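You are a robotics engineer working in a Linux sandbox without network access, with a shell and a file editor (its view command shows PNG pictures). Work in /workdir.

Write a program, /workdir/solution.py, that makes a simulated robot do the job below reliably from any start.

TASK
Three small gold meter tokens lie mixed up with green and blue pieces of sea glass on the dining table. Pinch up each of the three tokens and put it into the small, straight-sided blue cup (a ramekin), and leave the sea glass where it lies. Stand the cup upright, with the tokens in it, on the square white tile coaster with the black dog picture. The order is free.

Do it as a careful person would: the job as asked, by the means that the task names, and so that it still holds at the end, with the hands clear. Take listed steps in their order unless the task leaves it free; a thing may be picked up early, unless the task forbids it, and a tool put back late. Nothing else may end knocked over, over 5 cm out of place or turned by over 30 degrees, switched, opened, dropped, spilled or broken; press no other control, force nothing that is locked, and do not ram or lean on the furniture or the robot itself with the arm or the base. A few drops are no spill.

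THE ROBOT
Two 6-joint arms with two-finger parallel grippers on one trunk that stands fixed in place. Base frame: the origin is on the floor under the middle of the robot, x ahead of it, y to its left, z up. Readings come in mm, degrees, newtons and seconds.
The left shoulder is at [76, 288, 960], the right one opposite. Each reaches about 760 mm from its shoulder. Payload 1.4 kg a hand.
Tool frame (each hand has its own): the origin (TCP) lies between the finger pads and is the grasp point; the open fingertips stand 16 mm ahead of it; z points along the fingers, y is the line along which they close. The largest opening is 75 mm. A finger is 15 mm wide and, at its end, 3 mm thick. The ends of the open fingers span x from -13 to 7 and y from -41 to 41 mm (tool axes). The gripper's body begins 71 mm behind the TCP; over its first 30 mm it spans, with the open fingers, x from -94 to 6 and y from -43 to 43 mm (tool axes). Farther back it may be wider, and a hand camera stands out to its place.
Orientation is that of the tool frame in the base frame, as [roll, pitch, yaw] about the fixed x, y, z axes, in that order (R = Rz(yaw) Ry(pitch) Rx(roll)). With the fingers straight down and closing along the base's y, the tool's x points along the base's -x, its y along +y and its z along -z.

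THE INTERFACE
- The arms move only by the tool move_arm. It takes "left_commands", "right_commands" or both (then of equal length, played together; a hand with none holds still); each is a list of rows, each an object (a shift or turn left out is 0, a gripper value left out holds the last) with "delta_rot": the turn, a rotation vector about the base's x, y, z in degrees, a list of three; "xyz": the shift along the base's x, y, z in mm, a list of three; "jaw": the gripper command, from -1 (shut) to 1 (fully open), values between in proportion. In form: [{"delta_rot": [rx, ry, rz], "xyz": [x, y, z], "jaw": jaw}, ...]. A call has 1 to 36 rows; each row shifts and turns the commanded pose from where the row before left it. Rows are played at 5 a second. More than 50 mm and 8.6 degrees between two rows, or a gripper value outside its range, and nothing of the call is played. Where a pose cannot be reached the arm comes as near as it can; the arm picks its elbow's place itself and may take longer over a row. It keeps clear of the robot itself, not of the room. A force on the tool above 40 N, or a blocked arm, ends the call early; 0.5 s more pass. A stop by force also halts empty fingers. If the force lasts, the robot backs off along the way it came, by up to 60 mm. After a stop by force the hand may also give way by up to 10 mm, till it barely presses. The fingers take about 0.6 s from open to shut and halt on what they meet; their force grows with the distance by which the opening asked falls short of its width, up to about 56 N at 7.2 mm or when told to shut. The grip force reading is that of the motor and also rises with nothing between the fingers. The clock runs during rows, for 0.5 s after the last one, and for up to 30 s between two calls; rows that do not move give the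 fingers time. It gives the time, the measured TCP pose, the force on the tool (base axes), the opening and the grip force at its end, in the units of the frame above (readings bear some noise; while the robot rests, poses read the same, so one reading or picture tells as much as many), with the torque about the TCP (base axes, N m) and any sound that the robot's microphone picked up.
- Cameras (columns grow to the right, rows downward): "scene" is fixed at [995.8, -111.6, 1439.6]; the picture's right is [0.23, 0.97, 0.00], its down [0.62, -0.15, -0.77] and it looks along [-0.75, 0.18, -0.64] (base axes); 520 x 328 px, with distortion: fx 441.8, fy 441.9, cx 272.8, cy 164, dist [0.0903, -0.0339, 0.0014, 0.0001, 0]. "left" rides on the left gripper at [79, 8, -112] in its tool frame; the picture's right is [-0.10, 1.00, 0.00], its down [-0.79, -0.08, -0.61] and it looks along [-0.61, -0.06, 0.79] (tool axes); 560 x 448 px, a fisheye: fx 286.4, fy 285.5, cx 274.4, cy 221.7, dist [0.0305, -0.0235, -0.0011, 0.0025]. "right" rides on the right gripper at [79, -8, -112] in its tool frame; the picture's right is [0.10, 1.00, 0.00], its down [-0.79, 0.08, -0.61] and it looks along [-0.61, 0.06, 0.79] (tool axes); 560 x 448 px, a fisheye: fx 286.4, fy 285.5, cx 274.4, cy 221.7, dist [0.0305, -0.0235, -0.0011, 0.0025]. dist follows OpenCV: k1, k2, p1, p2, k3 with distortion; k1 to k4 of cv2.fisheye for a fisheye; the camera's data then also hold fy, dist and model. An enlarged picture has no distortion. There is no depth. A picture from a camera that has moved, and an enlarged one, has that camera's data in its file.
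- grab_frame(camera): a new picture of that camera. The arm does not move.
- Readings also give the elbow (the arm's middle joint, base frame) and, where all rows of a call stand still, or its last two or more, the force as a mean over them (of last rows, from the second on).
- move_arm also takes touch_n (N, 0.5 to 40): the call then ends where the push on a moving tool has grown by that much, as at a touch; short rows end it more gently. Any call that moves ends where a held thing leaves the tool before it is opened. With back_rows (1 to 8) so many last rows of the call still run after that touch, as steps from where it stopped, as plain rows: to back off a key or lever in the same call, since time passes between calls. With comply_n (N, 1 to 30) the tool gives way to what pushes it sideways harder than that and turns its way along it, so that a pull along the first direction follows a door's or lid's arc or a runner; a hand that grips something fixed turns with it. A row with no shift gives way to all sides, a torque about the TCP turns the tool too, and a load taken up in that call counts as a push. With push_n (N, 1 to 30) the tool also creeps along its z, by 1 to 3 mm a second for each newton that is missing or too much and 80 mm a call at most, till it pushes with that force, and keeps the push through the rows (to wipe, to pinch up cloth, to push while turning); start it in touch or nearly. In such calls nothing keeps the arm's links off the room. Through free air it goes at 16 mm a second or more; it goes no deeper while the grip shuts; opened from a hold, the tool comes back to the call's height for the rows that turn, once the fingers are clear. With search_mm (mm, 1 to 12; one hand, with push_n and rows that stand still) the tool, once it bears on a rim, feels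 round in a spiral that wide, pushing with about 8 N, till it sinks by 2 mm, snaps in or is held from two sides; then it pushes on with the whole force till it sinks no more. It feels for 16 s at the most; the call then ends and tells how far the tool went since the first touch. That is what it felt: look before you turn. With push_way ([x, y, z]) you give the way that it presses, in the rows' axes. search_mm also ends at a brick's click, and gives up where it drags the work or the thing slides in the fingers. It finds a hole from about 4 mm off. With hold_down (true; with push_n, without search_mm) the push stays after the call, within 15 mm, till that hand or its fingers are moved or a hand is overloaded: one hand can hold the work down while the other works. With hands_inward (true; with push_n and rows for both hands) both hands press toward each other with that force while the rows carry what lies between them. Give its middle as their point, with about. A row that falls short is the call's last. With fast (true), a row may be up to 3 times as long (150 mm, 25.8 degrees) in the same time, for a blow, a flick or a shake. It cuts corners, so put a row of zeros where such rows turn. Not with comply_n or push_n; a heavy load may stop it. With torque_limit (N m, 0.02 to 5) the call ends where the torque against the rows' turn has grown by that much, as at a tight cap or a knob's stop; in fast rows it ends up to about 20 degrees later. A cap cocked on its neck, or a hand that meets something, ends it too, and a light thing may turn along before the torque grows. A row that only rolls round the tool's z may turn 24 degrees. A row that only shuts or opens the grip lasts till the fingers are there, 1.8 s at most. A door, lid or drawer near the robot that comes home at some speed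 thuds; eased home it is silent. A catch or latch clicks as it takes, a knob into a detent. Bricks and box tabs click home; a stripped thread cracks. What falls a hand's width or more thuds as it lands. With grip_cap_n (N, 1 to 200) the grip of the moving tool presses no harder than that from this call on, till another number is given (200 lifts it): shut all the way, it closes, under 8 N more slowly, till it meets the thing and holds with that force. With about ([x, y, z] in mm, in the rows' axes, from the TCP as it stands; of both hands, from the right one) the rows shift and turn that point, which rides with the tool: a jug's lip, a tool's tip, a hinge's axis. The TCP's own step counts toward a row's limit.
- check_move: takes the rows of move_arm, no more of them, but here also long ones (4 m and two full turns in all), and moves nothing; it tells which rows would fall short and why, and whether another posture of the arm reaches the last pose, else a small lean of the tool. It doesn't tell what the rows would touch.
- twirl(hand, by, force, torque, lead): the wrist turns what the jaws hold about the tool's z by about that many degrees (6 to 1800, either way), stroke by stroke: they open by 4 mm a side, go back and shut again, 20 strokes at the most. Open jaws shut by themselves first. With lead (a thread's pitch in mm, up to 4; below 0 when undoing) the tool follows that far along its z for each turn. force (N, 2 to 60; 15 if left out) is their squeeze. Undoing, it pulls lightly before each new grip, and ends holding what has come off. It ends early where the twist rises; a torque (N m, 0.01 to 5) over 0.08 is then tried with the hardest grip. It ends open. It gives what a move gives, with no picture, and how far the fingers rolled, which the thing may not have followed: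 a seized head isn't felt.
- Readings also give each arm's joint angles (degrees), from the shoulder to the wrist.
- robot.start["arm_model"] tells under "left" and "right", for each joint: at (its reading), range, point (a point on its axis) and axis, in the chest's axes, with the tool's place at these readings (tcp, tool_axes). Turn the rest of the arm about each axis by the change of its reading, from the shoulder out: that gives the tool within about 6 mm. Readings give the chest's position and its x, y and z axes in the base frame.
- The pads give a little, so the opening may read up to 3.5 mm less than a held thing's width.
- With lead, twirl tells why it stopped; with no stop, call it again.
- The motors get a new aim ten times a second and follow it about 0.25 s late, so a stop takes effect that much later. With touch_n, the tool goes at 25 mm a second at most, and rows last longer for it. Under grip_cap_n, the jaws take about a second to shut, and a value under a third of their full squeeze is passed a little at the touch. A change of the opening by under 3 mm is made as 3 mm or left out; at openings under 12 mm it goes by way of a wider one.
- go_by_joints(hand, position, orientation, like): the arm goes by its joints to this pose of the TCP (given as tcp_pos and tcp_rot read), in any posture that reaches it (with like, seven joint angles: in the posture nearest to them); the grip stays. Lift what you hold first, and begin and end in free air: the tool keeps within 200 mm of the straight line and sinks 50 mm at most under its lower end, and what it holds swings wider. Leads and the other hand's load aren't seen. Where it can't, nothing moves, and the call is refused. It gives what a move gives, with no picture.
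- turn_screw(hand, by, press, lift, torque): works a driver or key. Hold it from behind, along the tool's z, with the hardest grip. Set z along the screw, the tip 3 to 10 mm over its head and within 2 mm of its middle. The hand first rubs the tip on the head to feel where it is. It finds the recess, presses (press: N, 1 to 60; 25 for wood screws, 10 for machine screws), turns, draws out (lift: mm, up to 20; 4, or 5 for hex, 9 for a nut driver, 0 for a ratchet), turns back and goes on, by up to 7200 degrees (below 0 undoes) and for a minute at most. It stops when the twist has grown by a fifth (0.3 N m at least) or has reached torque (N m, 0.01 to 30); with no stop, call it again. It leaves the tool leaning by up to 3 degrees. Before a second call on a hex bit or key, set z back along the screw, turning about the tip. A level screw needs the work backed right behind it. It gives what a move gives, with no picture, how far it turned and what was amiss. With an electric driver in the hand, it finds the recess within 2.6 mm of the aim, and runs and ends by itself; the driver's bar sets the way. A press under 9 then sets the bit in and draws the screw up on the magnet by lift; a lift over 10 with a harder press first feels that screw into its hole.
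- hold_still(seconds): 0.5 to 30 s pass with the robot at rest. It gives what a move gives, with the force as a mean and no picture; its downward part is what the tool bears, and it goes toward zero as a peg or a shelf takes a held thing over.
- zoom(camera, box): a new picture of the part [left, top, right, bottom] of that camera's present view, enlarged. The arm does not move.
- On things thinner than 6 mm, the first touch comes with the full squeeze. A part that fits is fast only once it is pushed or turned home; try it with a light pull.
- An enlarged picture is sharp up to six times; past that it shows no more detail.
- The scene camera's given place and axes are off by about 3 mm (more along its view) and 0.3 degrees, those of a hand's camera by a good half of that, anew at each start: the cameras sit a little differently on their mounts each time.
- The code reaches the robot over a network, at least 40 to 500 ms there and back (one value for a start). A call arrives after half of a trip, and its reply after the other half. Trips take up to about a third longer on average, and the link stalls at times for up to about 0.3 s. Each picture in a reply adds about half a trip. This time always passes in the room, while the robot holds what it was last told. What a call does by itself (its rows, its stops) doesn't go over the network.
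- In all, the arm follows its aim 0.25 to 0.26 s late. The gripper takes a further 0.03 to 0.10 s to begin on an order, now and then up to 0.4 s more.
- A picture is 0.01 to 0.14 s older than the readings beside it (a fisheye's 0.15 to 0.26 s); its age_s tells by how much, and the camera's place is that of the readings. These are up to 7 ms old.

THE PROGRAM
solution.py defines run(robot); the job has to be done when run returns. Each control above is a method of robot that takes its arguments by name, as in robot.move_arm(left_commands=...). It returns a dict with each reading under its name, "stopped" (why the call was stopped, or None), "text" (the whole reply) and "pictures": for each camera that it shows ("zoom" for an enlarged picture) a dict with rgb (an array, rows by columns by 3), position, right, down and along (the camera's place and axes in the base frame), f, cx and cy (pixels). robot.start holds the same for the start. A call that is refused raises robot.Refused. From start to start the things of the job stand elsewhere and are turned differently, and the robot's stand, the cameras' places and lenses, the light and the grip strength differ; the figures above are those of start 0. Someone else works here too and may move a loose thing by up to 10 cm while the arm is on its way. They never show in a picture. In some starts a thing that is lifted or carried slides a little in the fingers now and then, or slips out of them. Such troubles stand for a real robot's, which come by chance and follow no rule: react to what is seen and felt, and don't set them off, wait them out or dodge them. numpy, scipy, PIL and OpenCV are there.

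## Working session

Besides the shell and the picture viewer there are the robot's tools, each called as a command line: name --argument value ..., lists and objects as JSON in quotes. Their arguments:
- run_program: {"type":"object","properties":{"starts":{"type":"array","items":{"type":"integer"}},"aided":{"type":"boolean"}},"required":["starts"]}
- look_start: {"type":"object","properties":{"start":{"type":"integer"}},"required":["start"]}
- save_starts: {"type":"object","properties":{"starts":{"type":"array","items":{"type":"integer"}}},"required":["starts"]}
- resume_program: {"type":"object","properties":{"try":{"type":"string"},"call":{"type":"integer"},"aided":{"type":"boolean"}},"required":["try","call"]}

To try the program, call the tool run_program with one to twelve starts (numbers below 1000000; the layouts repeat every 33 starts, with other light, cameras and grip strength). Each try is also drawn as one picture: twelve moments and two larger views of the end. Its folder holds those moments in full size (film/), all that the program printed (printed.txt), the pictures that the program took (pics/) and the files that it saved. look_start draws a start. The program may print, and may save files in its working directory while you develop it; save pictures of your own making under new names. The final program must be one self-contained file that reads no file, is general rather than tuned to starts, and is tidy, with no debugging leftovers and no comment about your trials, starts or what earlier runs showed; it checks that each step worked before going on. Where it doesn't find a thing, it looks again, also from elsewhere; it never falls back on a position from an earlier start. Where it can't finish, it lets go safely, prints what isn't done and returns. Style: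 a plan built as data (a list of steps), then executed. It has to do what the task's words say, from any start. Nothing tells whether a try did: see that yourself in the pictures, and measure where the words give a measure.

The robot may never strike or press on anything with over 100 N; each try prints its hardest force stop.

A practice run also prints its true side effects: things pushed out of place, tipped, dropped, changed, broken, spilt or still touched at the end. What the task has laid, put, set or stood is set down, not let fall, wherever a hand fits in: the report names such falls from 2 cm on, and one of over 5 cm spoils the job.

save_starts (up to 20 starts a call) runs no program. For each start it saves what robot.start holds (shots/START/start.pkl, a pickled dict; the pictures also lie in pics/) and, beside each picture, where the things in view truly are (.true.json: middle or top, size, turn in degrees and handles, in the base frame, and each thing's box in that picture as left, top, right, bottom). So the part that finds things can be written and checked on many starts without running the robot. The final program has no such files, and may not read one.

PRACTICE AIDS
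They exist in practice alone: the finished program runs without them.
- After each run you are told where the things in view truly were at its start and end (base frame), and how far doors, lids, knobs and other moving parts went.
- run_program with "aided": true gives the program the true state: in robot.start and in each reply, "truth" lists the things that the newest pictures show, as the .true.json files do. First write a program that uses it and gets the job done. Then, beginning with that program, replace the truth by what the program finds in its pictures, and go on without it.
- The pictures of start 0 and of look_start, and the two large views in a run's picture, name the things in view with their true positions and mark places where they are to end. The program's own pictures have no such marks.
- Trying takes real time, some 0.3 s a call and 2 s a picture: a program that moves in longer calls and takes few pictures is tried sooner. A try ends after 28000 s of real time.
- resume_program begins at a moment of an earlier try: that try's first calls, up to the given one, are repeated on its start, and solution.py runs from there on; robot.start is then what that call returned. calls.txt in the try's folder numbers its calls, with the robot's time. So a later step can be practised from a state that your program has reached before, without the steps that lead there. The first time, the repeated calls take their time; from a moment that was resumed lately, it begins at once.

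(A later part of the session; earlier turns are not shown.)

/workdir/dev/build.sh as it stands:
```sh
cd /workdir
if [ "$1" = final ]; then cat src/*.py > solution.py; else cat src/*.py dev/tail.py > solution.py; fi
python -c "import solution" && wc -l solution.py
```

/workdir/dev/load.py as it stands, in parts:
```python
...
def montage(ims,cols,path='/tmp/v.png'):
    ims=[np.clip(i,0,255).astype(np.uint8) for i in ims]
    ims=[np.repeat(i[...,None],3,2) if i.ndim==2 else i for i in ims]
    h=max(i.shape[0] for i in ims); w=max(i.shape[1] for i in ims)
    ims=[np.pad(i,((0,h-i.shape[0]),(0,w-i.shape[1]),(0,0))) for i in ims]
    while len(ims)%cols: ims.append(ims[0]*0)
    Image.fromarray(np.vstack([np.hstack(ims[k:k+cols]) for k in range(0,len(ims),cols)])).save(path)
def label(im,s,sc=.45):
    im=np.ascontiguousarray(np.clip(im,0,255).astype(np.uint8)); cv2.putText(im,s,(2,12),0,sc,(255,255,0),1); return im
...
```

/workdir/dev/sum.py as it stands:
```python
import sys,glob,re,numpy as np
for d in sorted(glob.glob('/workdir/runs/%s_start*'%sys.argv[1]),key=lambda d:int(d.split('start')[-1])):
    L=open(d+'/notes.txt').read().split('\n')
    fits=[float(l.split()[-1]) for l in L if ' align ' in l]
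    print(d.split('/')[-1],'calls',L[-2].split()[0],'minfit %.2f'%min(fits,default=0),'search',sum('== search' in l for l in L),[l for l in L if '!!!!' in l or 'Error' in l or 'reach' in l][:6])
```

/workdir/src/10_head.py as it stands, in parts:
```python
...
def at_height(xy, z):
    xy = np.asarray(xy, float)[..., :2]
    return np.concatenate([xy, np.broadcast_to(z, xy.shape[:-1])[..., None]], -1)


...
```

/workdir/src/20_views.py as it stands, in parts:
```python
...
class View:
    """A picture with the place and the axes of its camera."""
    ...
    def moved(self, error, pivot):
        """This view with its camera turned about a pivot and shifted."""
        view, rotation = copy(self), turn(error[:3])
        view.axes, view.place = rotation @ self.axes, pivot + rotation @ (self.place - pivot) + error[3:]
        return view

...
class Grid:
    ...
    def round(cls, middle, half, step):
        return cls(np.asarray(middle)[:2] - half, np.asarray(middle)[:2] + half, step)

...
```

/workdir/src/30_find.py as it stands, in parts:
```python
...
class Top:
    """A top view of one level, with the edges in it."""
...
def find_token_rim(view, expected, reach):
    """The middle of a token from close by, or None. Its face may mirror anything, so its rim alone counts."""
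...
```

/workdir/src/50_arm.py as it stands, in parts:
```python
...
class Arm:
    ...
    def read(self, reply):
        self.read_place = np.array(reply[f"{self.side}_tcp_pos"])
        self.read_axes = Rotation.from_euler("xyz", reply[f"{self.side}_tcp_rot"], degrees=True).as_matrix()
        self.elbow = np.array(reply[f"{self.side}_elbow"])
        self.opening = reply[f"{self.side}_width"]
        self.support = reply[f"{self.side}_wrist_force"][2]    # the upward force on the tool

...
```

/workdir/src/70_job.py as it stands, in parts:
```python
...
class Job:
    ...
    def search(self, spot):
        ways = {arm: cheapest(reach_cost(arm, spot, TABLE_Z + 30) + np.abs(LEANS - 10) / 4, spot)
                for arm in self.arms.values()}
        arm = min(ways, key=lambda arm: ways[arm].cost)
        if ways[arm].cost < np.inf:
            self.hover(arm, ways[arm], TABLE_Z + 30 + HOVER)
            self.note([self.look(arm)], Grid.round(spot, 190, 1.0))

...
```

```bash
cd /workdir; python dev/sum.py 029 | cut -c1-260; cat dev/cups.py; python dev/cups.py 023
```

```text
029_start221 calls 268 minfit 0.35 search 7 ['95 !!!! no token shows under the hand', '147 !!!! the token is not in the fingers', '222 !!!! the right arm was stopped in row 9 (right hand): the held thing left the tool; the commanded pose is now the measured on
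029_start227 calls 169 minfit 0.38 search 0 []
029_start304 calls 194 minfit 0.38 search 0 []
029_start316 calls 214 minfit 0.43 search 0 []
029_start324 calls 211 minfit 0.37 search 0 []
029_start341 calls 194 minfit 0.33 search 1 []
029_start351 calls 190 minfit 0.37 search 0 []
029_start376 calls 191 minfit 0.38 search 0 []
029_start392 calls 223 minfit 0.34 search 0 ['85 !!!! the right arm was stopped in row 6 (right hand): the held thing left the tool; the commanded pose is now the measured one']
029_start398 calls 190 minfit 0.37 search 1 []
# the last hand picture (the stood cup) and the one before the cup was gripped, per start
import sys,glob,os
exec(open('dev/load.py').read())
ims=[]
for d in sorted(sum([glob.glob('runs/%s*'%a) for a in sys.argv[1:]],[])):
    H=sorted([p for p in glob.glob(d+'/pics/*.png') if p.endswith(('left.png','right.png'))],key=lambda p:int(os.path.basename(p).split('_')[0]))
    for p in (H[-3],H[-1]):
        im=np.array(Image.open(p).convert('RGB')).astype(np.float32)
        m=(is_cool(im)&(im[...,2]>im[...,1])&(im[...,2]>1.5*im[...,0])).astype(np.float32); m[270:]=0
        y,x=np.unravel_index(blur(m,25).argmax(),m.shape); y=max(y,80); x=min(max(x,90),470)
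        c=im[y-80:y+80,x-90:x+90]; c=c*170/np.percentile(c,95)
        ims.append(label(cv2.resize(c,None,fx=1.5,fy=1.5,interpolation=cv2.INTER_CUBIC),d.split('start')[-1]))
montage(ims,6)
```

View /tmp/v.png

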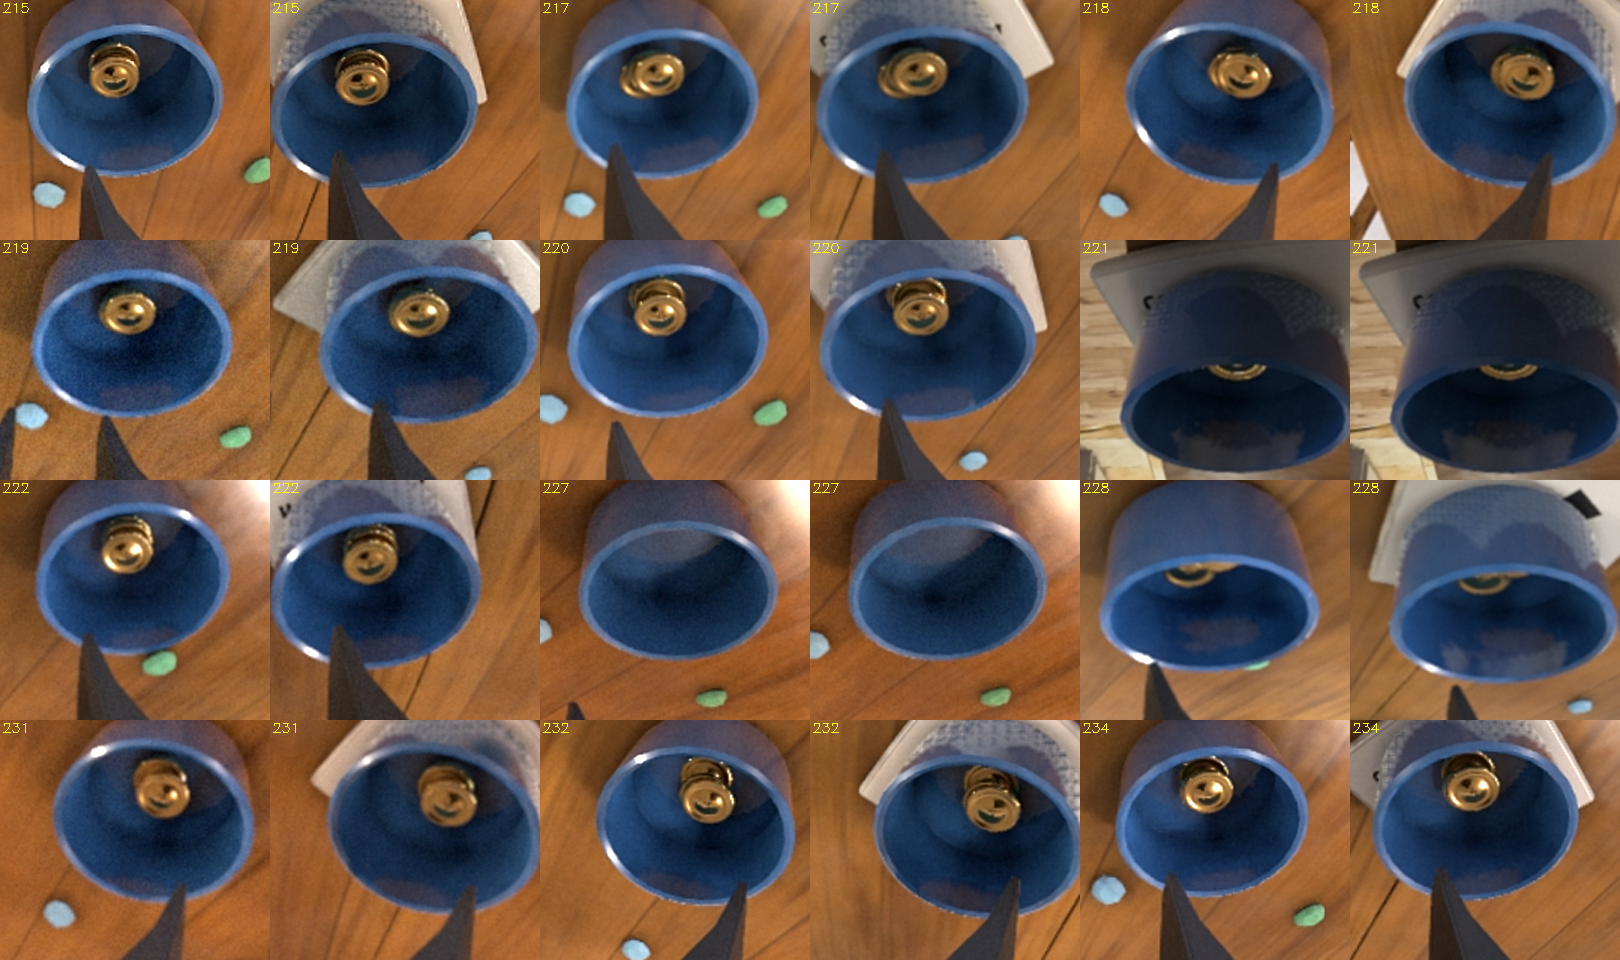

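```bash
cd /workdir && grep -v "    tip\| > \|align" runs/029_start221/notes.txt | awk '$1>=70 && $1<=225' | cut -c1-170 | head -70; grep -v "    tip\| > \|align" runs/029_start341/notes.txt | head -12 | cut -c1-170
```

```text
70    find_cup [417.0, -13.0, 750.0]
82    find_cup [417.0, -13.0, 750.0]
82    holds_gold True
82 == pinch_token right [561.0, -30.0, 750.0]
87    find_fingertips [-2.1, 2.1, -2.1]
89    find_coaster None
89    find_cup None
89    find_tokens ([561.0, -32.0])
95    find_token_rim None
95 !!!! no token shows under the hand
95 == let_go
101 == survey
107    find_coaster co[496.0, -146.0]@60
107    find_cup [416.0, -14.0, 750.0]
107    find_tokens ()
107 == search [366.2, -18.4, 750.0]
109    find_coaster None
109    find_cup [417.2, -13.4, 750.0]
109    find_tokens ()
109 == search [340.0, 0.0, 750.0]
111    find_coaster None
111    find_cup [417.0, -14.0, 750.0]
111    find_tokens ()
111 == search [440.0, 0.0, 750.0]
113    find_coaster None
113    find_cup [418.0, -13.0, 750.0]
113    find_tokens ([561.0, -32.0])
113 == pinch_token right [561.0, -32.0, 750.0]
116    find_coaster None
116    find_cup None
116    find_tokens ([560.0, -32.0])
121    find_token_rim [559.8, -33.2, 750.0]
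129    find_token_rim [563.1, -28.0, 748.0]
146    find_token_rim [563.5, -26.9, 747.9]
147 !!!! the token is not in the fingers
147 == let_go
157 == survey
163    find_coaster co[496.0, -146.0]@60
163    find_cup [416.0, -14.0, 750.0]
163    find_tokens ()
163 == search [366.2, -18.4, 750.0]
165    find_coaster None
165    find_cup [417.2, -13.4, 750.0]
165    find_tokens ()
165 == search [340.0, 0.0, 750.0]
167    find_coaster None
167    find_cup [417.0, -14.0, 750.0]
167    find_tokens ()
167 == search [440.0, 0.0, 750.0]
169    find_coaster None
169    find_cup [418.0, -13.0, 750.0]
169    find_tokens ()
169 == search [540.0, 0.0, 750.0]
171    find_coaster co[496.0, -145.0]@60
171    find_cup None
171    find_tokens ([557.0, -36.0])
171 == pinch_token right [557.0, -36.0, 750.0]
174    find_coaster None
174    find_cup None
174    find_tokens ([557.0, -39.0])
178    find_token_rim [556.8, -41.0, 750.0]
186    find_token_rim [563.0, -37.1, 748.0]
195 == lay_token_in_cup right None
197    find_cup [416.0, -15.0, 750.0]
209    find_cup [416.0, -15.0, 750.0]
209    holds_gold True
209 == grip_cup right [496.0, -145.0, 758.0]
211    find_cup [415.0, -14.0, 750.0]
221 == stand_cup right [496.0, -145.0, 758.0]
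222 !!!! the right arm was stopped in row 9 (right hand): the held thing left the tool; the commanded pose is now the measured one
0 == let_go
0 == survey
9    find_coaster co[531.0, -216.0]@45
9    find_cup [554.0, 77.0, 750.0]
9    find_tokens ([501.0, 2.0] [533.0, 196.0])
9 == search [582.3, 118.2, 750.0]
13    find_fingertips [-0.8, -1.5, -0.8]
15    find_coaster None
15    find_cup [553.3, 77.2, 750.0]
15    find_tokens ([501.3, 3.2] [553.3, 147.2])
15 == pinch_token left [533.0, 196.0, 750.0]
17    find_coaster None
```

```bash
cd /workdir && python - <<'E'
exec(open('dev/load.py').read())
log=pickle.load(open('runs/029_start221/log.pkl','rb'))
ims=[]
for i in (95,121,129,146,178,186):
    n,k,o=log[i]; p=list(o['pictures'].values())[-1] if n!='zoom' else o['pictures']['zoom']
    if n=='grab_frame': im=o['pictures'][k['camera']]['rgb'][70:250,170:410]; im=cv2.resize(im,(400,300),interpolation=cv2.INTER_CUBIC)
    else: im=cv2.resize(p['rgb'],(300,300))
    ims.append(label(im*1.2,f'{i} {n}'))
montage(ims,3)
E
awk '$1>=87 && $1<=96' runs/029_start221/notes.txt | cut -c1-170
```

```text
87    find_fingertips [-2.1, 2.1, -2.1]
87  > travel [561.0, -30.0, 825.0] y25 l25.0 r0.0
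88     tip [561.9, -29.7, 826.8] y24 l25.2 r0.2 lag [329.9, 367.6, -155.9] F [-11.0, -7.0, -1.0] w 29.30 0.00 
89   align [-2.7, 2.5, -0.5, -7.3, -11.2, -13.2] 0.53
89    find_coaster None
89    find_cup None
89    find_tokens ([561.0, -32.0])
90     tip [554.9, -40.8, 812.1] y24 l21.7 r-1.2 lag [2.0, 1.3, 0.5] F [3.0, 2.0, 1.0] w 36.30 0.10 
90  > settle [561.0, -32.0, 810.0] y25 l25.0 r0.0
91     tip [558.5, -35.5, 801.9] y25 l23.7 r-0.4 lag [5.1, 6.1, -9.8] F [13.0, 6.0, -1.0] w 36.30 0.10 
92     tip [561.3, -32.7, 807.9] y25 l24.8 r-0.0 lag [2.4, 0.6, -1.6] F [4.0, 2.0, -1.0] w 36.30 0.10 
92  > settle [563.6, -30.6, 772.0] y25 l25.0 r0.0
93     tip [568.0, -28.3, 789.7] y25 l27.0 r0.0 lag [6.3, 1.5, -27.9] F [2.0, 1.0, 2.0] w 36.30 0.00 
94     tip [562.3, -29.8, 771.6] y25 l25.3 r0.1 lag [-1.2, -1.8, -10.0] F [-12.0, -7.0, 0.0] w 36.30 0.00 
95    find_token_rim None
95 !!!! no token shows under the hand
95 == let_go
95  > rise 818.00
96     tip [560.3, -31.3, 775.7] y25 l24.5 r-0.0 lag [0.8, -1.2, 11.7] F [-6.0, -3.0, -0.0] w 36.30 0.00 
```

View /tmp/v.png

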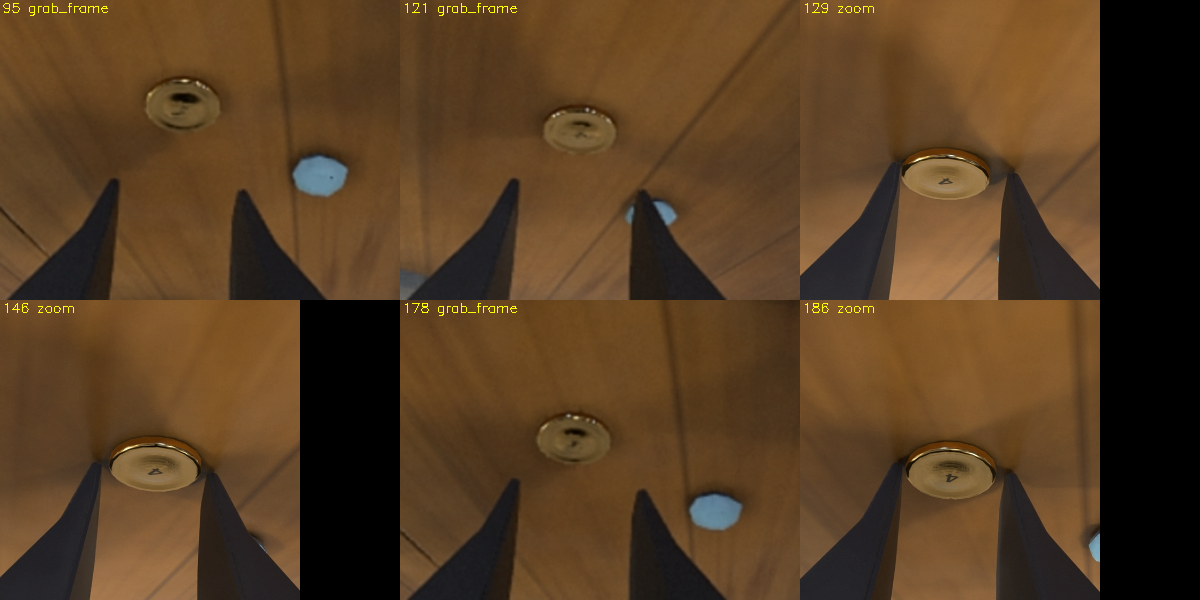

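```bash
cd /workdir && cat > dev/t34.py <<'E'
exec(open('dev/load.py').read())
import re,sys
def sc(view,expected,reach):
    got=[]; ob=Top.best
    def b(s,x):
        o=ob(s,x); got.append(o); return o
    Top.best=b; find_token_rim(view,expected,reach); Top.best=ob
    return got[0]
T=[];F=[]
for run in sorted(glob.glob('runs/029*')+glob.glob('runs/022*')):
    log=pickle.load(open(run+'/log.pkl','rb')); N=open(run+'/notes.txt').read().splitlines()
    err={}; side=None; tok=None
    for l in N:
        i=int(l.split()[0]) if l[:1].isdigit() else None
        if i is None: continue
        if ' align ' in l:
            e=np.array(eval(re.search(r'\[.*\]',l).group())); 
            if float(l.split()[-1])>0.12: err[log[i][1]['camera']]=e
        if '> settle' in l: tok=np.array(eval(re.search(r'\[.*?\]',l).group()))
        if 'find_token_rim' in l and log[i][0]=='grab_frame' and tok is not None and abs(tok[2]-772)<1:
            side=log[i][1]['camera']; j=max(k for k in range(i) if log[k][0]=='move_arm' and side+'_commands' in log[k][1])
            v=View(log[i][2]['pictures'][side]).moved(err[side],np.array(log[j][2][side+'_tcp_pos']))
            s,xy=sc(v,at_height(tok,750),14); T.append((s,run[5:],i))
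            d=(v.place-tok)[:2]; d/=np.linalg.norm(d)
            for off in (45*d,40*np.array([d[1],-d[0]])+20*d,-40*np.array([d[1],-d[0]])+20*d):
                F.append((sc(v,at_height(tok[:2]+off,750),12)[0],run[5:],i))
T.sort(); F.sort(reverse=True)
print(len(T),[('%.2f'%s,r,i) for s,r,i in T[:8]]); print(len(F),[('%.2f'%s,r,i) for s,r,i in F[:25]]); print(np.percentile([f[0] for f in F],[50,75,90]).round(2).tolist())
E
python dev/t34.py
```

```text
69 [('0.18', '029_start221', 95), ('0.29', '029_start221', 178), ('0.39', '029_start227', 57), ('0.39', '029_start304', 20), ('0.39', '022_start210', 123), ('0.39', '029_start316', 126), ('0.40', '029_start324', 62), ('0.40', '022_start212', 59)]
207 [('0.62', '029_start221', 17), ('0.59', '022_start205', 96), ('0.55', '029_start304', 98), ('0.54', '022_start210', 123), ('0.50', '022_start214', 127), ('0.40', '022_start212', 59), ('0.23', '022_start200', 143), ('0.21', '029_start398', 73), ('0.21', '022_start201', 114), ('0.20', '022_start198', 18), ('0.20', '022_start214', 71), ('0.15', '022_start210', 17), ('0.14', '029_start376', 19), ('0.14', '029_start316', 19), ('0.14', '022_start211', 17), ('0.13', '022_start214', 71), ('0.13', '022_start207', 70), ('0.13', '022_start213', 89), ('0.12', '029_start324', 20), ('0.12', '022_start207', 19), ('0.12', '029_start392', 17), ('0.12', '022_start207', 19), ('0.12', '029_start392', 53), ('0.11', '022_start200', 91), ('0.11', '022_start198', 57)]
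[0.05, 0.08, 0.12]
```

```bash
cd /workdir && sh dev/build.sh final && diff dev/final_023.py solution.py; awk 'length>118' solution.py; python -m pyflakes solution.py 2>&1 | head -3
```

```text
1187 solution.py
23a24
> MOVED_AT_MOST = 130.0               # how far someone else may have moved a thing since it was seen
263,264c264,268
< def find_coaster(views, grid, edge, least=0.25):
<     """The white square on the table, or None. The cup may hide half of it."""
---
> def find_coaster(views, grid, edge, last, least=0.25):
>     """The white square on the table, or None.
> 
>     At first sight it has to be bright. Later the cup may shade and hide it, but it stays near where it last was.
>     """
267,269c271,280
<     usual = np.median(light[top.seen & on_table]) if (top.seen & on_table).any() else np.inf
<     white = top.seen & (warmth(top.image) < 0.33) & ~is_cool(top.image) & (light > usual - 0.1)
<     likely = on_table * np.minimum(top.share(white, COASTER_HALF) / 0.25, 1)
---
>     if not (top.seen & on_table).any():
>         return None
>     light -= np.median(light[top.seen & on_table])
>     white = top.seen & (warmth(top.image) < 0.33) & ~is_cool(top.image) & (light > -0.1)
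>     share = top.share(white, COASTER_HALF)
>     likely = on_table * np.minimum(share / 0.25, 1)
>     if last is None:
>         likely *= np.clip(top.share(white * light, COASTER_HALF) / (0.5 * share + 1e-3), 0, 1)
>     else:
>         likely *= distance(grid.xy, last.middle) < MOVED_AT_MOST
402c413,415
< PARKED = {"left": (230, 400, 985), "right": (230, -400, 985)}
---
> SIDES = {"left": 1, "right": -1}
> PARKED, TUCKED = np.array([230, 400, 985]), np.array([170, 100, 985])    # the left hand's places
> TABLE_MIDDLE = at_height(Grid((350, -330), (620, 250), 30).xy.reshape(-1, 2), TABLE_Z)
480a494
>         self.elbow = np.array(reply[f"{self.side}_elbow"])
576c590,600
<         self.travel(np.array(PARKED[self.side], float), tool_axes(0, 10))
---
>         self.travel(PARKED * [1, SIDES[self.side], 1], tool_axes(0, 10))
> 
>     def tuck(self):
>         """Folds the arm in front of the trunk, where a camera at its side can look past it."""
>         self.travel(TUCKED * [1, SIDES[self.side], 1], tool_axes(-60 * SIDES[self.side], 0))
> 
>     def hides_table(self, view):
>         wrist = self.read_place - 240 * self.read_axes[:, 2]
>         links = np.linspace([self.elbow, wrist], [wrist, self.read_place], 8).reshape(-1, 1, 3) - view.place
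>         rays = TABLE_MIDDLE - view.place
>         return (np.linalg.norm(np.cross(rays, links), axis=-1) < 100 * np.linalg.norm(rays, axis=-1)).any()
854c878
<         self.arms = {side: Arm(robot, side) for side in PARKED}
---
>         self.arms = {side: Arm(robot, side) for side in SIDES}
857c881
<         self.table = self.grain = self.load = None
---
>         self.table = self.grain = self.load = self.last_coaster = None
865,866c889,890
<     def survey(self):
<         """Finds everything anew: with the scene camera, then with the hands' for what is missing."""
---
>     def overview(self):
>         """Enlarged pictures of the table from the scene camera, with no arm in their way."""
868a893,896
>         for side, arm in self.arms.items():
>             if arm.hides_table(scene):
>                 self.busy.add(side)
>                 arm.tuck()
871a900,906
>         self.park()
>         return views
> 
>     def survey(self):
>         """Finds everything anew: with the scene camera, then with the hands' for what is missing."""
>         views = self.overview()
>         self.last_coaster = self.table and self.table.coaster
877c912
<             behind = table.cup[:2] - scene.place[:2]
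---
>             behind = table.cup[:2] - views[0].place[:2]
901c936,937
<         table.coaster = find_coaster(views, grid, table.edge, 0.45 if table.coaster else 0.3) or table.coaster
---
>         last, least = table.coaster or self.last_coaster, 0.3 if self.last_coaster and not table.coaster else 0.45
>         table.coaster = find_coaster(views, grid, table.edge, last, least) or table.coaster
1072c1108
<                 coaster = find_coaster([view], Grid.round(spot, 190, 1.0), self.table.edge)
---
>                 coaster = find_coaster([view], Grid.round(spot, 190, 1.0), self.table.edge, self.table.coaster)
python3.13: No module named pyflakes
```

run_program --starts '[401,402,403,404,405,406,407,408,409,410,411,412]' --aided false

```text
start 401: the program ran to its end; ended at 228 s after 195 calls; force stops 0; side effects: none; picture: runs/030_start401/film.png
truly, at the start (base frame, mm): meter token middle [409.0, -125.0, 751.0], turned -76.0 degrees; ramekin middle [466.0, -12.0, 771.0], turned 81.0 degrees; meter token middle [362.0, -51.0, 751.0], turned -122.0 degrees; meter token middle [372.0, 202.0, 751.0], turned 139.0 degrees; tile coaster middle [412.0, -275.0, 754.0], turned -3.0 degrees; sea glass middle [399.0, 160.0, 754.0], turned 180.0 degrees; sea glass middle [541.0, 110.0, 754.0], turned 180.0 degrees; sea glass middle [571.0, -30.0, 754.0], turned 180.0 degrees; candle lid middle [750.0, -150.0, 852.0], turned 180.0 degrees
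truly, at the end (base frame, mm): meter token middle [404.0, -275.0, 765.0], turned -96.0 degrees; ramekin middle [411.0, -274.0, 779.0], turned 56.0 degrees; meter token middle [409.0, -276.0, 768.0], turned -132.0 degrees; meter token middle [410.0, -273.0, 771.0], turned 105.0 degrees; tile coaster middle [412.0, -275.0, 754.0], turned -3.0 degrees; sea glass middle [399.0, 160.0, 754.0], turned 180.0 degrees
truly, parts that move: back charger bay slides from 0 (shut) to 0 (open) mm: -0 at the start, -0 to -0 on the way, -0 at the end; front charger bay slides from 0 (shut) to 0 (open) mm: -0 at the start, -0 to -0 on the way, -0 at the end; remote control battery flap turns from 0 (shut) to 125 (open) degrees: -0 at the start, -0 to -0 on the way, -0 at the end; lighter switch slides from 0 (shut) to 10 (open) mm: 0 at the start, 0 to 0 on the way, 0 at the end
The tokens are in the cup, which stands on the coaster.

start 402: the program ran to its end; ended at 221 s after 163 calls; force stops 0; side effects: none; picture: runs/030_start402/film.png
truly, at the start (base frame, mm): meter token middle [458.0, -184.0, 751.0], turned 49.0 degrees; ramekin middle [468.0, -37.0, 771.0], turned -43.0 degrees; meter token middle [423.0, -136.0, 751.0], turned 37.0 degrees; meter token middle [577.0, 155.0, 751.0], turned -16.0 degrees; tile coaster middle [443.0, -288.0, 754.0], turned 178.0 degrees; sea glass middle [449.0, 110.0, 754.0], turned 180.0 degrees; sea glass middle [591.0, 60.0, 754.0], turned 180.0 degrees; sea glass middle [621.0, -80.0, 754.0], turned 180.0 degrees
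truly, at the end (base frame, mm): meter token middle [434.0, -291.0, 768.0], turned 33.0 degrees; ramekin middle [441.0, -291.0, 779.0], turned -70.0 degrees; meter token middle [439.0, -289.0, 771.0], turned -60.0 degrees; tile coaster middle [443.0, -288.0, 754.0], turned 178.0 degrees; sea glass middle [449.0, 110.0, 754.0], turned 180.0 degrees
truly, parts that move: back charger bay slides from 0 (shut) to 0 (open) mm: -0 at the start, -0 to -0 on the way, -0 at the end; front charger bay slides from 0 (shut) to 0 (open) mm: -0 at the start, -0 to -0 on the way, -0 at the end; remote control battery flap turns from 0 (shut) to 125 (open) degrees: -0 at the start, -0 to -0 on the way, -0 at the end; battery tester test button slides from 0 (shut) to 2 (open) mm: -0 at the start, -0 to -0 on the way, -0 at the end; lighter switch slides from 0 (shut) to 10 (open) mm: 0 at the start, 0 to 0 on the way, 0 at the end; remote control channel up button slides from 0 (shut) to 2 (open) mm: -0 at the start, -0 to -0 on the way, -0 at the end
The tokens are in the cup, which stands on the coaster.

start 403: the program ran to its end; ended at 229 s after 184 calls; force stops 0; side effects: none; picture: runs/030_start403/film.png
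truly, at the start (base frame, mm): meter token middle [422.0, -117.0, 751.0], turned -10.0 degrees; ramekin middle [475.0, -29.0, 771.0], turned -140.0 degrees; meter token middle [372.0, 44.0, 751.0], turned -74.0 degrees; meter token middle [539.0, 112.0, 751.0], turned -35.0 degrees; tile coaster middle [462.0, -202.0, 754.0], turned -172.0 degrees; sea glass middle [399.0, 210.0, 754.0], turned 180.0 degrees; sea glass middle [541.0, 160.0, 754.0], turned 180.0 degrees; sea glass middle [571.0, 20.0, 754.0], turned 180.0 degrees
truly, at the end (base frame, mm): meter token middle [452.0, -204.0, 765.0], turned -22.0 degrees; ramekin middle [461.0, -202.0, 779.0], turned -151.0 degrees; meter token middle [457.0, -204.0, 768.0], turned -85.0 degrees; meter token middle [461.0, -201.0, 771.0], turned -45.0 degrees; tile coaster middle [462.0, -202.0, 754.0], turned -172.0 degrees; sea glass middle [399.0, 210.0, 754.0], turned 180.0 degrees
truly, parts that move: front charger bay slides from 0 (shut) to 0 (open) mm: -0 at the start, -0 to -0 on the way, -0 at the end; back charger bay slides from 0 (shut) to 0 (open) mm: -0 at the start, -0 to -0 on the way, -0 at the end; lighter switch slides from 0 (shut) to 10 (open) mm: 0 at the start, 0 to 0 on the way, 0 at the end
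The tokens are in the cup, which stands on the coaster.

start 404: the program ran to its end; ended at 256 s after 185 calls; force stops 0; side effects: none; picture: runs/030_start404/film.png
truly, at the start (base frame, mm): meter token middle [385.0, -154.0, 751.0], turned -83.0 degrees; ramekin middle [463.0, 1.0, 771.0], turned -98.0 degrees; meter token middle [469.0, 141.0, 751.0], turned 135.0 degrees; meter token middle [438.0, 102.0, 751.0], turned -106.0 degrees; tile coaster middle [465.0, -132.0, 754.0], turned 175.0 degrees; sea glass middle [399.0, 160.0, 754.0], turned 180.0 degrees; sea glass middle [541.0, 110.0, 754.0], turned 180.0 degrees; sea glass middle [571.0, -30.0, 754.0], turned 180.0 degrees
truly, at the end (base frame, mm): meter token middle [455.0, -139.0, 771.0], turned -46.0 degrees; ramekin middle [460.0, -137.0, 779.0], turned -99.0 degrees; meter token middle [460.0, -133.0, 768.0], turned 117.0 degrees; meter token middle [458.0, -132.0, 765.0], turned -114.0 degrees; tile coaster middle [465.0, -132.0, 754.0], turned 175.0 degrees; sea glass middle [399.0, 160.0, 754.0], turned 180.0 degrees
truly, parts that move: back charger bay slides from 0 (shut) to 0 (open) mm: -0 at the start, -0 to -0 on the way, -0 at the end; front charger bay slides from 0 (shut) to 0 (open) mm: -0 at the start, -0 to -0 on the way, -0 at the end; lighter switch slides from 0 (shut) to 10 (open) mm: 0 at the start, 0 to 0 on the way, 0 at the end; remote control battery flap turns from 0 (shut) to 125 (open) degrees: -0 at the start, -0 to -0 on the way, -0 at the end
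The tokens are in the cup, which stands on the coaster.

start 405: the program ran to its end; ended at 274 s after 214 calls; force stops 0; side effects: none; picture: runs/030_start405/film.png
truly, at the start (base frame, mm): meter token middle [330.0, 14.0, 751.0], turned 77.0 degrees; ramekin middle [421.0, -85.0, 771.0], turned -21.0 degrees; meter token middle [333.0, 69.0, 751.0], turned -180.0 degrees; meter token middle [466.0, 165.0, 751.0], turned -75.0 degrees; tile coaster middle [373.0, -267.0, 754.0], turned 133.0 degrees; sea glass middle [349.0, 160.0, 754.0], turned 180.0 degrees; sea glass middle [491.0, 110.0, 754.0], turned 180.0 degrees; sea glass middle [521.0, -30.0, 754.0], turned 180.0 degrees; back charger bay middle [688.0, 225.0, 786.0], slid to -0.0 (shut 0.0, open 0.0); candle lid middle [700.0, -150.0, 852.0], turned 180.0 degrees; battery charger middle [680.0, 242.0, 765.0], turned -180.0 degrees
truly, at the end (base frame, mm): meter token middle [371.0, -271.0, 765.0], turned 46.0 degrees; ramekin middle [379.0, -266.0, 779.0], turned -43.0 degrees; meter token middle [372.0, -271.0, 768.0], turned 139.0 degrees; meter token middle [379.0, -268.0, 771.0], turned -103.0 degrees; tile coaster middle [373.0, -267.0, 754.0], turned 133.0 degrees; sea glass middle [349.0, 160.0, 754.0], turned 180.0 degrees; remote control battery flap middle [602.0, 500.0, 768.0], turned to -0.0 degrees (shut 0.0, open 125.0)
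truly, parts that move: back charger bay slides from 0 (shut) to 0 (open) mm: -0 at the start, -0 to -0 on the way, -0 at the end; front charger bay slides from 0 (shut) to 0 (open) mm: -0 at the start, -0 to -0 on the way, -0 at the end; remote control battery flap turns from 0 (shut) to 125 (open) degrees: -0 at the start, -0 to -0 on the way, -0 at the end; remote control channel up button slides from 0 (shut) to 2 (open) mm: -0 at the start, -0 to -0 on the way, -0 at the end; lighter switch slides from 0 (shut) to 10 (open) mm: 0 at the start, 0 to 0 on the way, 0 at the end
The tokens are in the cup, which stands on the coaster.

start 406: the program ran to its end; ended at 278 s after 210 calls; force stops 0; side effects: none; picture: runs/030_start406/film.png
truly, at the start (base frame, mm): meter token middle [399.0, -27.0, 751.0], turned 42.0 degrees; ramekin middle [488.0, -59.0, 771.0], turned -19.0 degrees; meter token middle [382.0, 32.0, 751.0], turned -90.0 degrees; meter token middle [449.0, 36.0, 751.0], turned -123.0 degrees; tile coaster middle [422.0, -203.0, 754.0], turned 8.0 degrees; sea glass middle [399.0, 110.0, 754.0], turned 180.0 degrees; sea glass middle [541.0, 60.0, 754.0], turned 180.0 degrees; sea glass middle [571.0, -80.0, 754.0], turned 180.0 degrees; candle lid middle [750.0, -200.0, 852.0], turned 180.0 degrees
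truly, at the end (base frame, mm): meter token middle [409.0, -210.0, 768.0], turned 20.0 degrees; ramekin middle [419.0, -205.0, 779.0], turned -33.0 degrees; meter token middle [405.0, -212.0, 765.0], turned -120.0 degrees; meter token middle [415.0, -208.0, 771.0], turned -135.0 degrees; tile coaster middle [422.0, -203.0, 754.0], turned 8.0 degrees; sea glass middle [399.0, 110.0, 754.0], turned 180.0 degrees
truly, parts that move: back charger bay slides from 0 (shut) to 0 (open) mm: -0 at the start, -0 to -0 on the way, -0 at the end; front charger bay slides from 0 (shut) to 0 (open) mm: -0 at the start, -0 to -0 on the way, -0 at the end
The tokens are in the cup, which stands on the coaster.

start 407: the program ran to its end; ended at 302 s after 228 calls; force stops 0; side effects: none; picture: runs/030_start407/film.png
truly, at the start (base frame, mm): meter token middle [506.0, 14.0, 751.0], turned 89.0 degrees; ramekin middle [559.0, 88.0, 771.0], turned -85.0 degrees; meter token middle [558.0, 159.0, 751.0], turned 34.0 degrees; meter token middle [540.0, 211.0, 751.0], turned -77.0 degrees; tile coaster middle [536.0, -207.0, 754.0], turned 45.0 degrees; sea glass middle [499.0, 160.0, 754.0], turned 180.0 degrees; sea glass middle [641.0, 110.0, 754.0], turned 180.0 degrees; sea glass middle [671.0, -30.0, 754.0], turned 180.0 degrees
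truly, at the end (base frame, mm): meter token middle [538.0, -205.0, 768.0], turned 91.0 degrees; ramekin middle [541.0, -209.0, 779.0], turned -92.0 degrees; meter token middle [544.0, -209.0, 771.0], turned 73.0 degrees; tile coaster middle [536.0, -207.0, 754.0], turned 45.0 degrees; sea glass middle [499.0, 160.0, 754.0], turned 180.0 degrees
truly, parts that move: remote control battery flap turns from 0 (shut) to 125 (open) degrees: -0 at the start, -0 to -0 on the way, -0 at the end; front charger bay slides from 0 (shut) to 0 (open) mm: -0 at the start, -0 to -0 on the way, -0 at the end; lighter switch slides from 0 (shut) to 10 (open) mm: 0 at the start, 0 to 0 on the way, 0 at the end; remote control channel up button slides from 0 (shut) to 2 (open) mm: -0 at the start, -0 to -0 on the way, -0 at the end; remote control channel down button slides from 0 (shut) to 2 (open) mm: -0 at the start, -0 to -0 on the way, -0 at the end; back charger bay slides from 0 (shut) to 0 (open) mm: -0 at the start, -0 to -0 on the way, -0 at the end
The tokens are in the cup, which stands on the coaster.

start 408: the program ran to its end; ended at 328 s after 203 calls; force stops 0; side effects: none; picture: runs/030_start408/film.png
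truly, at the start (base frame, mm): meter token middle [371.0, -7.0, 751.0], turned 154.0 degrees; ramekin middle [480.0, -40.0, 771.0], turned 180.0 degrees; meter token middle [491.0, 32.0, 751.0], turned -101.0 degrees; meter token middle [449.0, 122.0, 751.0], turned -103.0 degrees; tile coaster middle [445.0, -176.0, 754.0], turned -109.0 degrees; sea glass middle [399.0, 110.0, 754.0], turned 180.0 degrees; sea glass middle [571.0, -80.0, 754.0], turned 180.0 degrees; sea glass middle [541.0, 60.0, 754.0], turned 180.0 degrees
truly, at the end (base frame, mm): meter token middle [446.0, -173.0, 765.0], turned 132.0 degrees; ramekin middle [447.0, -171.0, 779.0], turned 169.0 degrees; meter token middle [451.0, -176.0, 771.0], turned -53.0 degrees; meter token middle [449.0, -174.0, 768.0], turned -118.0 degrees; tile coaster middle [445.0, -176.0, 754.0], turned -109.0 degrees; sea glass middle [399.0, 110.0, 754.0], turned 180.0 degrees
truly, parts that move: remote control battery flap turns from 0 (shut) to 125 (open) degrees: -0 at the start, -0 to -0 on the way, -0 at the end; back charger bay slides from 0 (shut) to 0 (open) mm: -0 at the start, -0 to -0 on the way, -0 at the end; front charger bay slides from 0 (shut) to 0 (open) mm: -0 at the start, -0 to -0 on the way, -0 at the end; lighter switch slides from 0 (shut) to 10 (open) mm: 0 at the start, 0 to 0 on the way, 0 at the end; remote control channel up button slides from 0 (shut) to 2 (open) mm: -0 at the start, -0 to -0 on the way, -0 at the end
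The tokens are in the cup, which stands on the coaster.

start 409: the program ran to its end; ended at 247 s after 213 calls; force stops 0; side effects: none; picture: runs/030_start409/film.png
truly, at the start (base frame, mm): meter token middle [415.0, 0.0, 751.0], turned -79.0 degrees; ramekin middle [518.0, -125.0, 771.0], turned 70.0 degrees; meter token middle [424.0, 56.0, 751.0], turned -118.0 degrees; meter token middle [435.0, -48.0, 751.0], turned 38.0 degrees; tile coaster middle [489.0, -293.0, 754.0], turned -43.0 degrees; sea glass middle [449.0, 110.0, 754.0], turned -180.0 degrees; sea glass middle [621.0, -80.0, 754.0], turned -180.0 degrees; sea glass middle [591.0, 61.0, 754.0], turned -180.0 degrees
truly, at the end (base frame, mm): meter token middle [501.0, -275.0, 769.0], turned -73.0 degrees; ramekin middle [491.0, -295.0, 779.0], turned 44.0 degrees; meter token middle [510.0, -281.0, 769.0], turned -134.0 degrees; meter token middle [491.0, -272.0, 765.0], turned 5.0 degrees; tile coaster middle [489.0, -293.0, 754.0], turned -43.0 degrees; sea glass middle [449.0, 110.0, 754.0], turned -180.0 degrees
truly, parts that move: back charger bay slides from 0 (shut) to 0 (open) mm: -0 at the start, -0 to -0 on the way, -0 at the end; front charger bay slides from 0 (shut) to 0 (open) mm: -0 at the start, -0 to -0 on the way, -0 at the end
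Looking and planning anew: the right arm was stopped in row 8 (right hand): the held thing left the tool; the commanded pose is now the measured one.
The tokens are in the cup, which stands on the coaster.

start 410: the program ran to its end; ended at 297 s after 197 calls; force stops 0; side effects: none; picture: runs/030_start410/film.png
truly, at the start (base frame, mm): meter token middle [422.0, -18.0, 751.0], turned 14.0 degrees; ramekin middle [515.0, 1.0, 771.0], turned 1.0 degrees; meter token middle [510.0, 195.0, 751.0], turned -1.0 degrees; meter token middle [503.0, 159.0, 751.0], turned -175.0 degrees; tile coaster middle [497.0, -211.0, 754.0], turned -52.0 degrees; sea glass middle [449.0, 160.0, 754.0], turned 180.0 degrees; sea glass middle [621.0, -30.0, 754.0], turned 180.0 degrees; sea glass middle [591.0, 110.0, 754.0], turned 180.0 degrees
truly, at the end (base frame, mm): meter token middle [497.0, -216.0, 765.0], turned 37.0 degrees; ramekin middle [495.0, -214.0, 779.0], turned 7.0 degrees; meter token middle [501.0, -219.0, 771.0], turned -33.0 degrees; meter token middle [495.0, -217.0, 768.0], turned -141.0 degrees; tile coaster middle [497.0, -211.0, 754.0], turned -52.0 degrees; sea glass middle [449.0, 160.0, 754.0], turned 180.0 degrees
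truly, parts that move: back charger bay slides from 0 (shut) to 0 (open) mm: -0 at the start, -0 to -0 on the way, -0 at the end; front charger bay slides from 0 (shut) to 0 (open) mm: -0 at the start, -0 to -0 on the way, -0 at the end; remote control battery flap turns from 0 (shut) to 125 (open) degrees: -0 at the start, -0 to -0 on the way, -0 at the end; lighter switch slides from 0 (shut) to 10 (open) mm: 0 at the start, 0 to 0 on the way, 0 at the end; remote control channel up button slides from 0 (shut) to 2 (open) mm: -0 at the start, -0 to -0 on the way, -0 at the end
The tokens are in the cup, which stands on the coaster.

start 411: the program ran to its end; ended at 256 s after 209 calls; force stops 0; side effects: none; picture: runs/030_start411/film.png
truly, at the start (base frame, mm): meter token middle [441.0, 36.0, 751.0], turned 46.0 degrees; ramekin middle [550.0, 44.0, 771.0], turned 85.0 degrees; meter token middle [432.0, 81.0, 751.0], turned -16.0 degrees; meter token middle [443.0, 272.0, 751.0], turned 144.0 degrees; tile coaster middle [512.0, -96.0, 754.0], turned -80.0 degrees; sea glass middle [449.0, 210.0, 754.0], turned 180.0 degrees; sea glass middle [591.0, 160.0, 754.0], turned 180.0 degrees; sea glass middle [621.0, 20.0, 754.0], turned 180.0 degrees
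truly, at the end (base frame, mm): ramekin middle [511.0, -98.0, 779.0], turned 92.0 degrees; meter token middle [514.0, -101.0, 771.0], turned 124.0 degrees; tile coaster middle [512.0, -96.0, 754.0], turned -80.0 degrees; sea glass middle [449.0, 210.0, 754.0], turned 180.0 degrees
truly, parts that move: back charger bay slides from 0 (shut) to 0 (open) mm: -0 at the start, -0 to -0 on the way, -0 at the end; front charger bay slides from 0 (shut) to 0 (open) mm: -0 at the start, -0 to -0 on the way, -0 at the end; lighter switch slides from 0 (shut) to 10 (open) mm: 0 at the start, 0 to 0 on the way, 0 at the end; remote control battery flap turns from 0 (shut) to 125 (open) degrees: -0 at the start, -0 to -0 on the way, -0 at the end; remote control channel up button slides from 0 (shut) to 2 (open) mm: -0 at the start, -0 to -0 on the way, -0 at the end; remote control channel down button slides from 0 (shut) to 2 (open) mm: -0 at the start, -0 to -0 on the way, -0 at the end
The tokens are in the cup, which stands on the coaster.

start 412: the program ran to its end; ended at 328 s after 224 calls; force stops 0; side effects: none; picture: runs/030_start412/film.png
truly, at the start (base frame, mm): meter token middle [455.0, 95.0, 751.0], turned 61.0 degrees; ramekin middle [506.0, 19.0, 771.0], turned 0.0 degrees; meter token middle [420.0, -13.0, 751.0], turned -61.0 degrees; meter token middle [538.0, 88.0, 751.0], turned 7.0 degrees; tile coaster middle [450.0, -138.0, 754.0], turned -116.0 degrees; sea glass middle [449.0, 160.0, 754.0], turned 180.0 degrees; sea glass middle [621.0, -30.0, 754.0], turned 180.0 degrees; sea glass middle [591.0, 110.0, 754.0], turned 180.0 degrees
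truly, at the end (base frame, mm): meter token middle [454.0, -141.0, 768.0], turned 76.0 degrees; ramekin middle [453.0, -141.0, 779.0], turned 6.0 degrees; meter token middle [458.0, -143.0, 771.0], turned 77.0 degrees; tile coaster middle [450.0, -138.0, 754.0], turned -116.0 degrees; sea glass middle [449.0, 160.0, 754.0], turned 180.0 degrees
truly, parts that move: back charger bay slides from 0 (shut) to 0 (open) mm: -0 at the start, -0 to -0 on the way, -0 at the end; front charger bay slides from 0 (shut) to 0 (open) mm: -0 at the start, -0 to -0 on the way, -0 at the end; lighter switch slides from 0 (shut) to 10 (open) mm: 0 at the start, 0 to 0 on the way, 0 at the end; remote control battery flap turns from 0 (shut) to 125 (open) degrees: -0 at the start, -0 to -0 on the way, -0 at the end
The tokens are in the cup, which stands on the coaster.
```

```bash
cd /workdir; cp solution.py dev/final_030.py; python dev/cups.py 030; tail -45 runs/030_start409/calls.txt | head -30 | tr '\n' ';'
```

```text
169 201.3 s move_arm;170 201.4 s grab_frame;171 201.5 s zoom;172 201.6 s zoom;173 201.7 s zoom;174 201.8 s zoom;175 207.1 s move_arm;176 207.2 s grab_frame;177 208.7 s move_arm;178 210.1 s move_arm;179 211.7 s move_arm;180 212.7 s move_arm;181 213.8 s move_arm;182 215.8 s move_arm;183 217.0 s move_arm;184 218.1 s move_arm;185 219.3 s move_arm;186 220.3 s move_arm;187 221.9 s move_arm;188 221.9 s grab_frame;189 223.6 s move_arm;190 225.2 s move_arm;191 226.6 s move_arm;192 227.8 s move_arm;193 228.9 s move_arm;194 230.1 s move_arm;195 231.3 s move_arm;196 232.4 s move_arm;197 233.4 s move_arm;198 234.4 s move_arm;
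```

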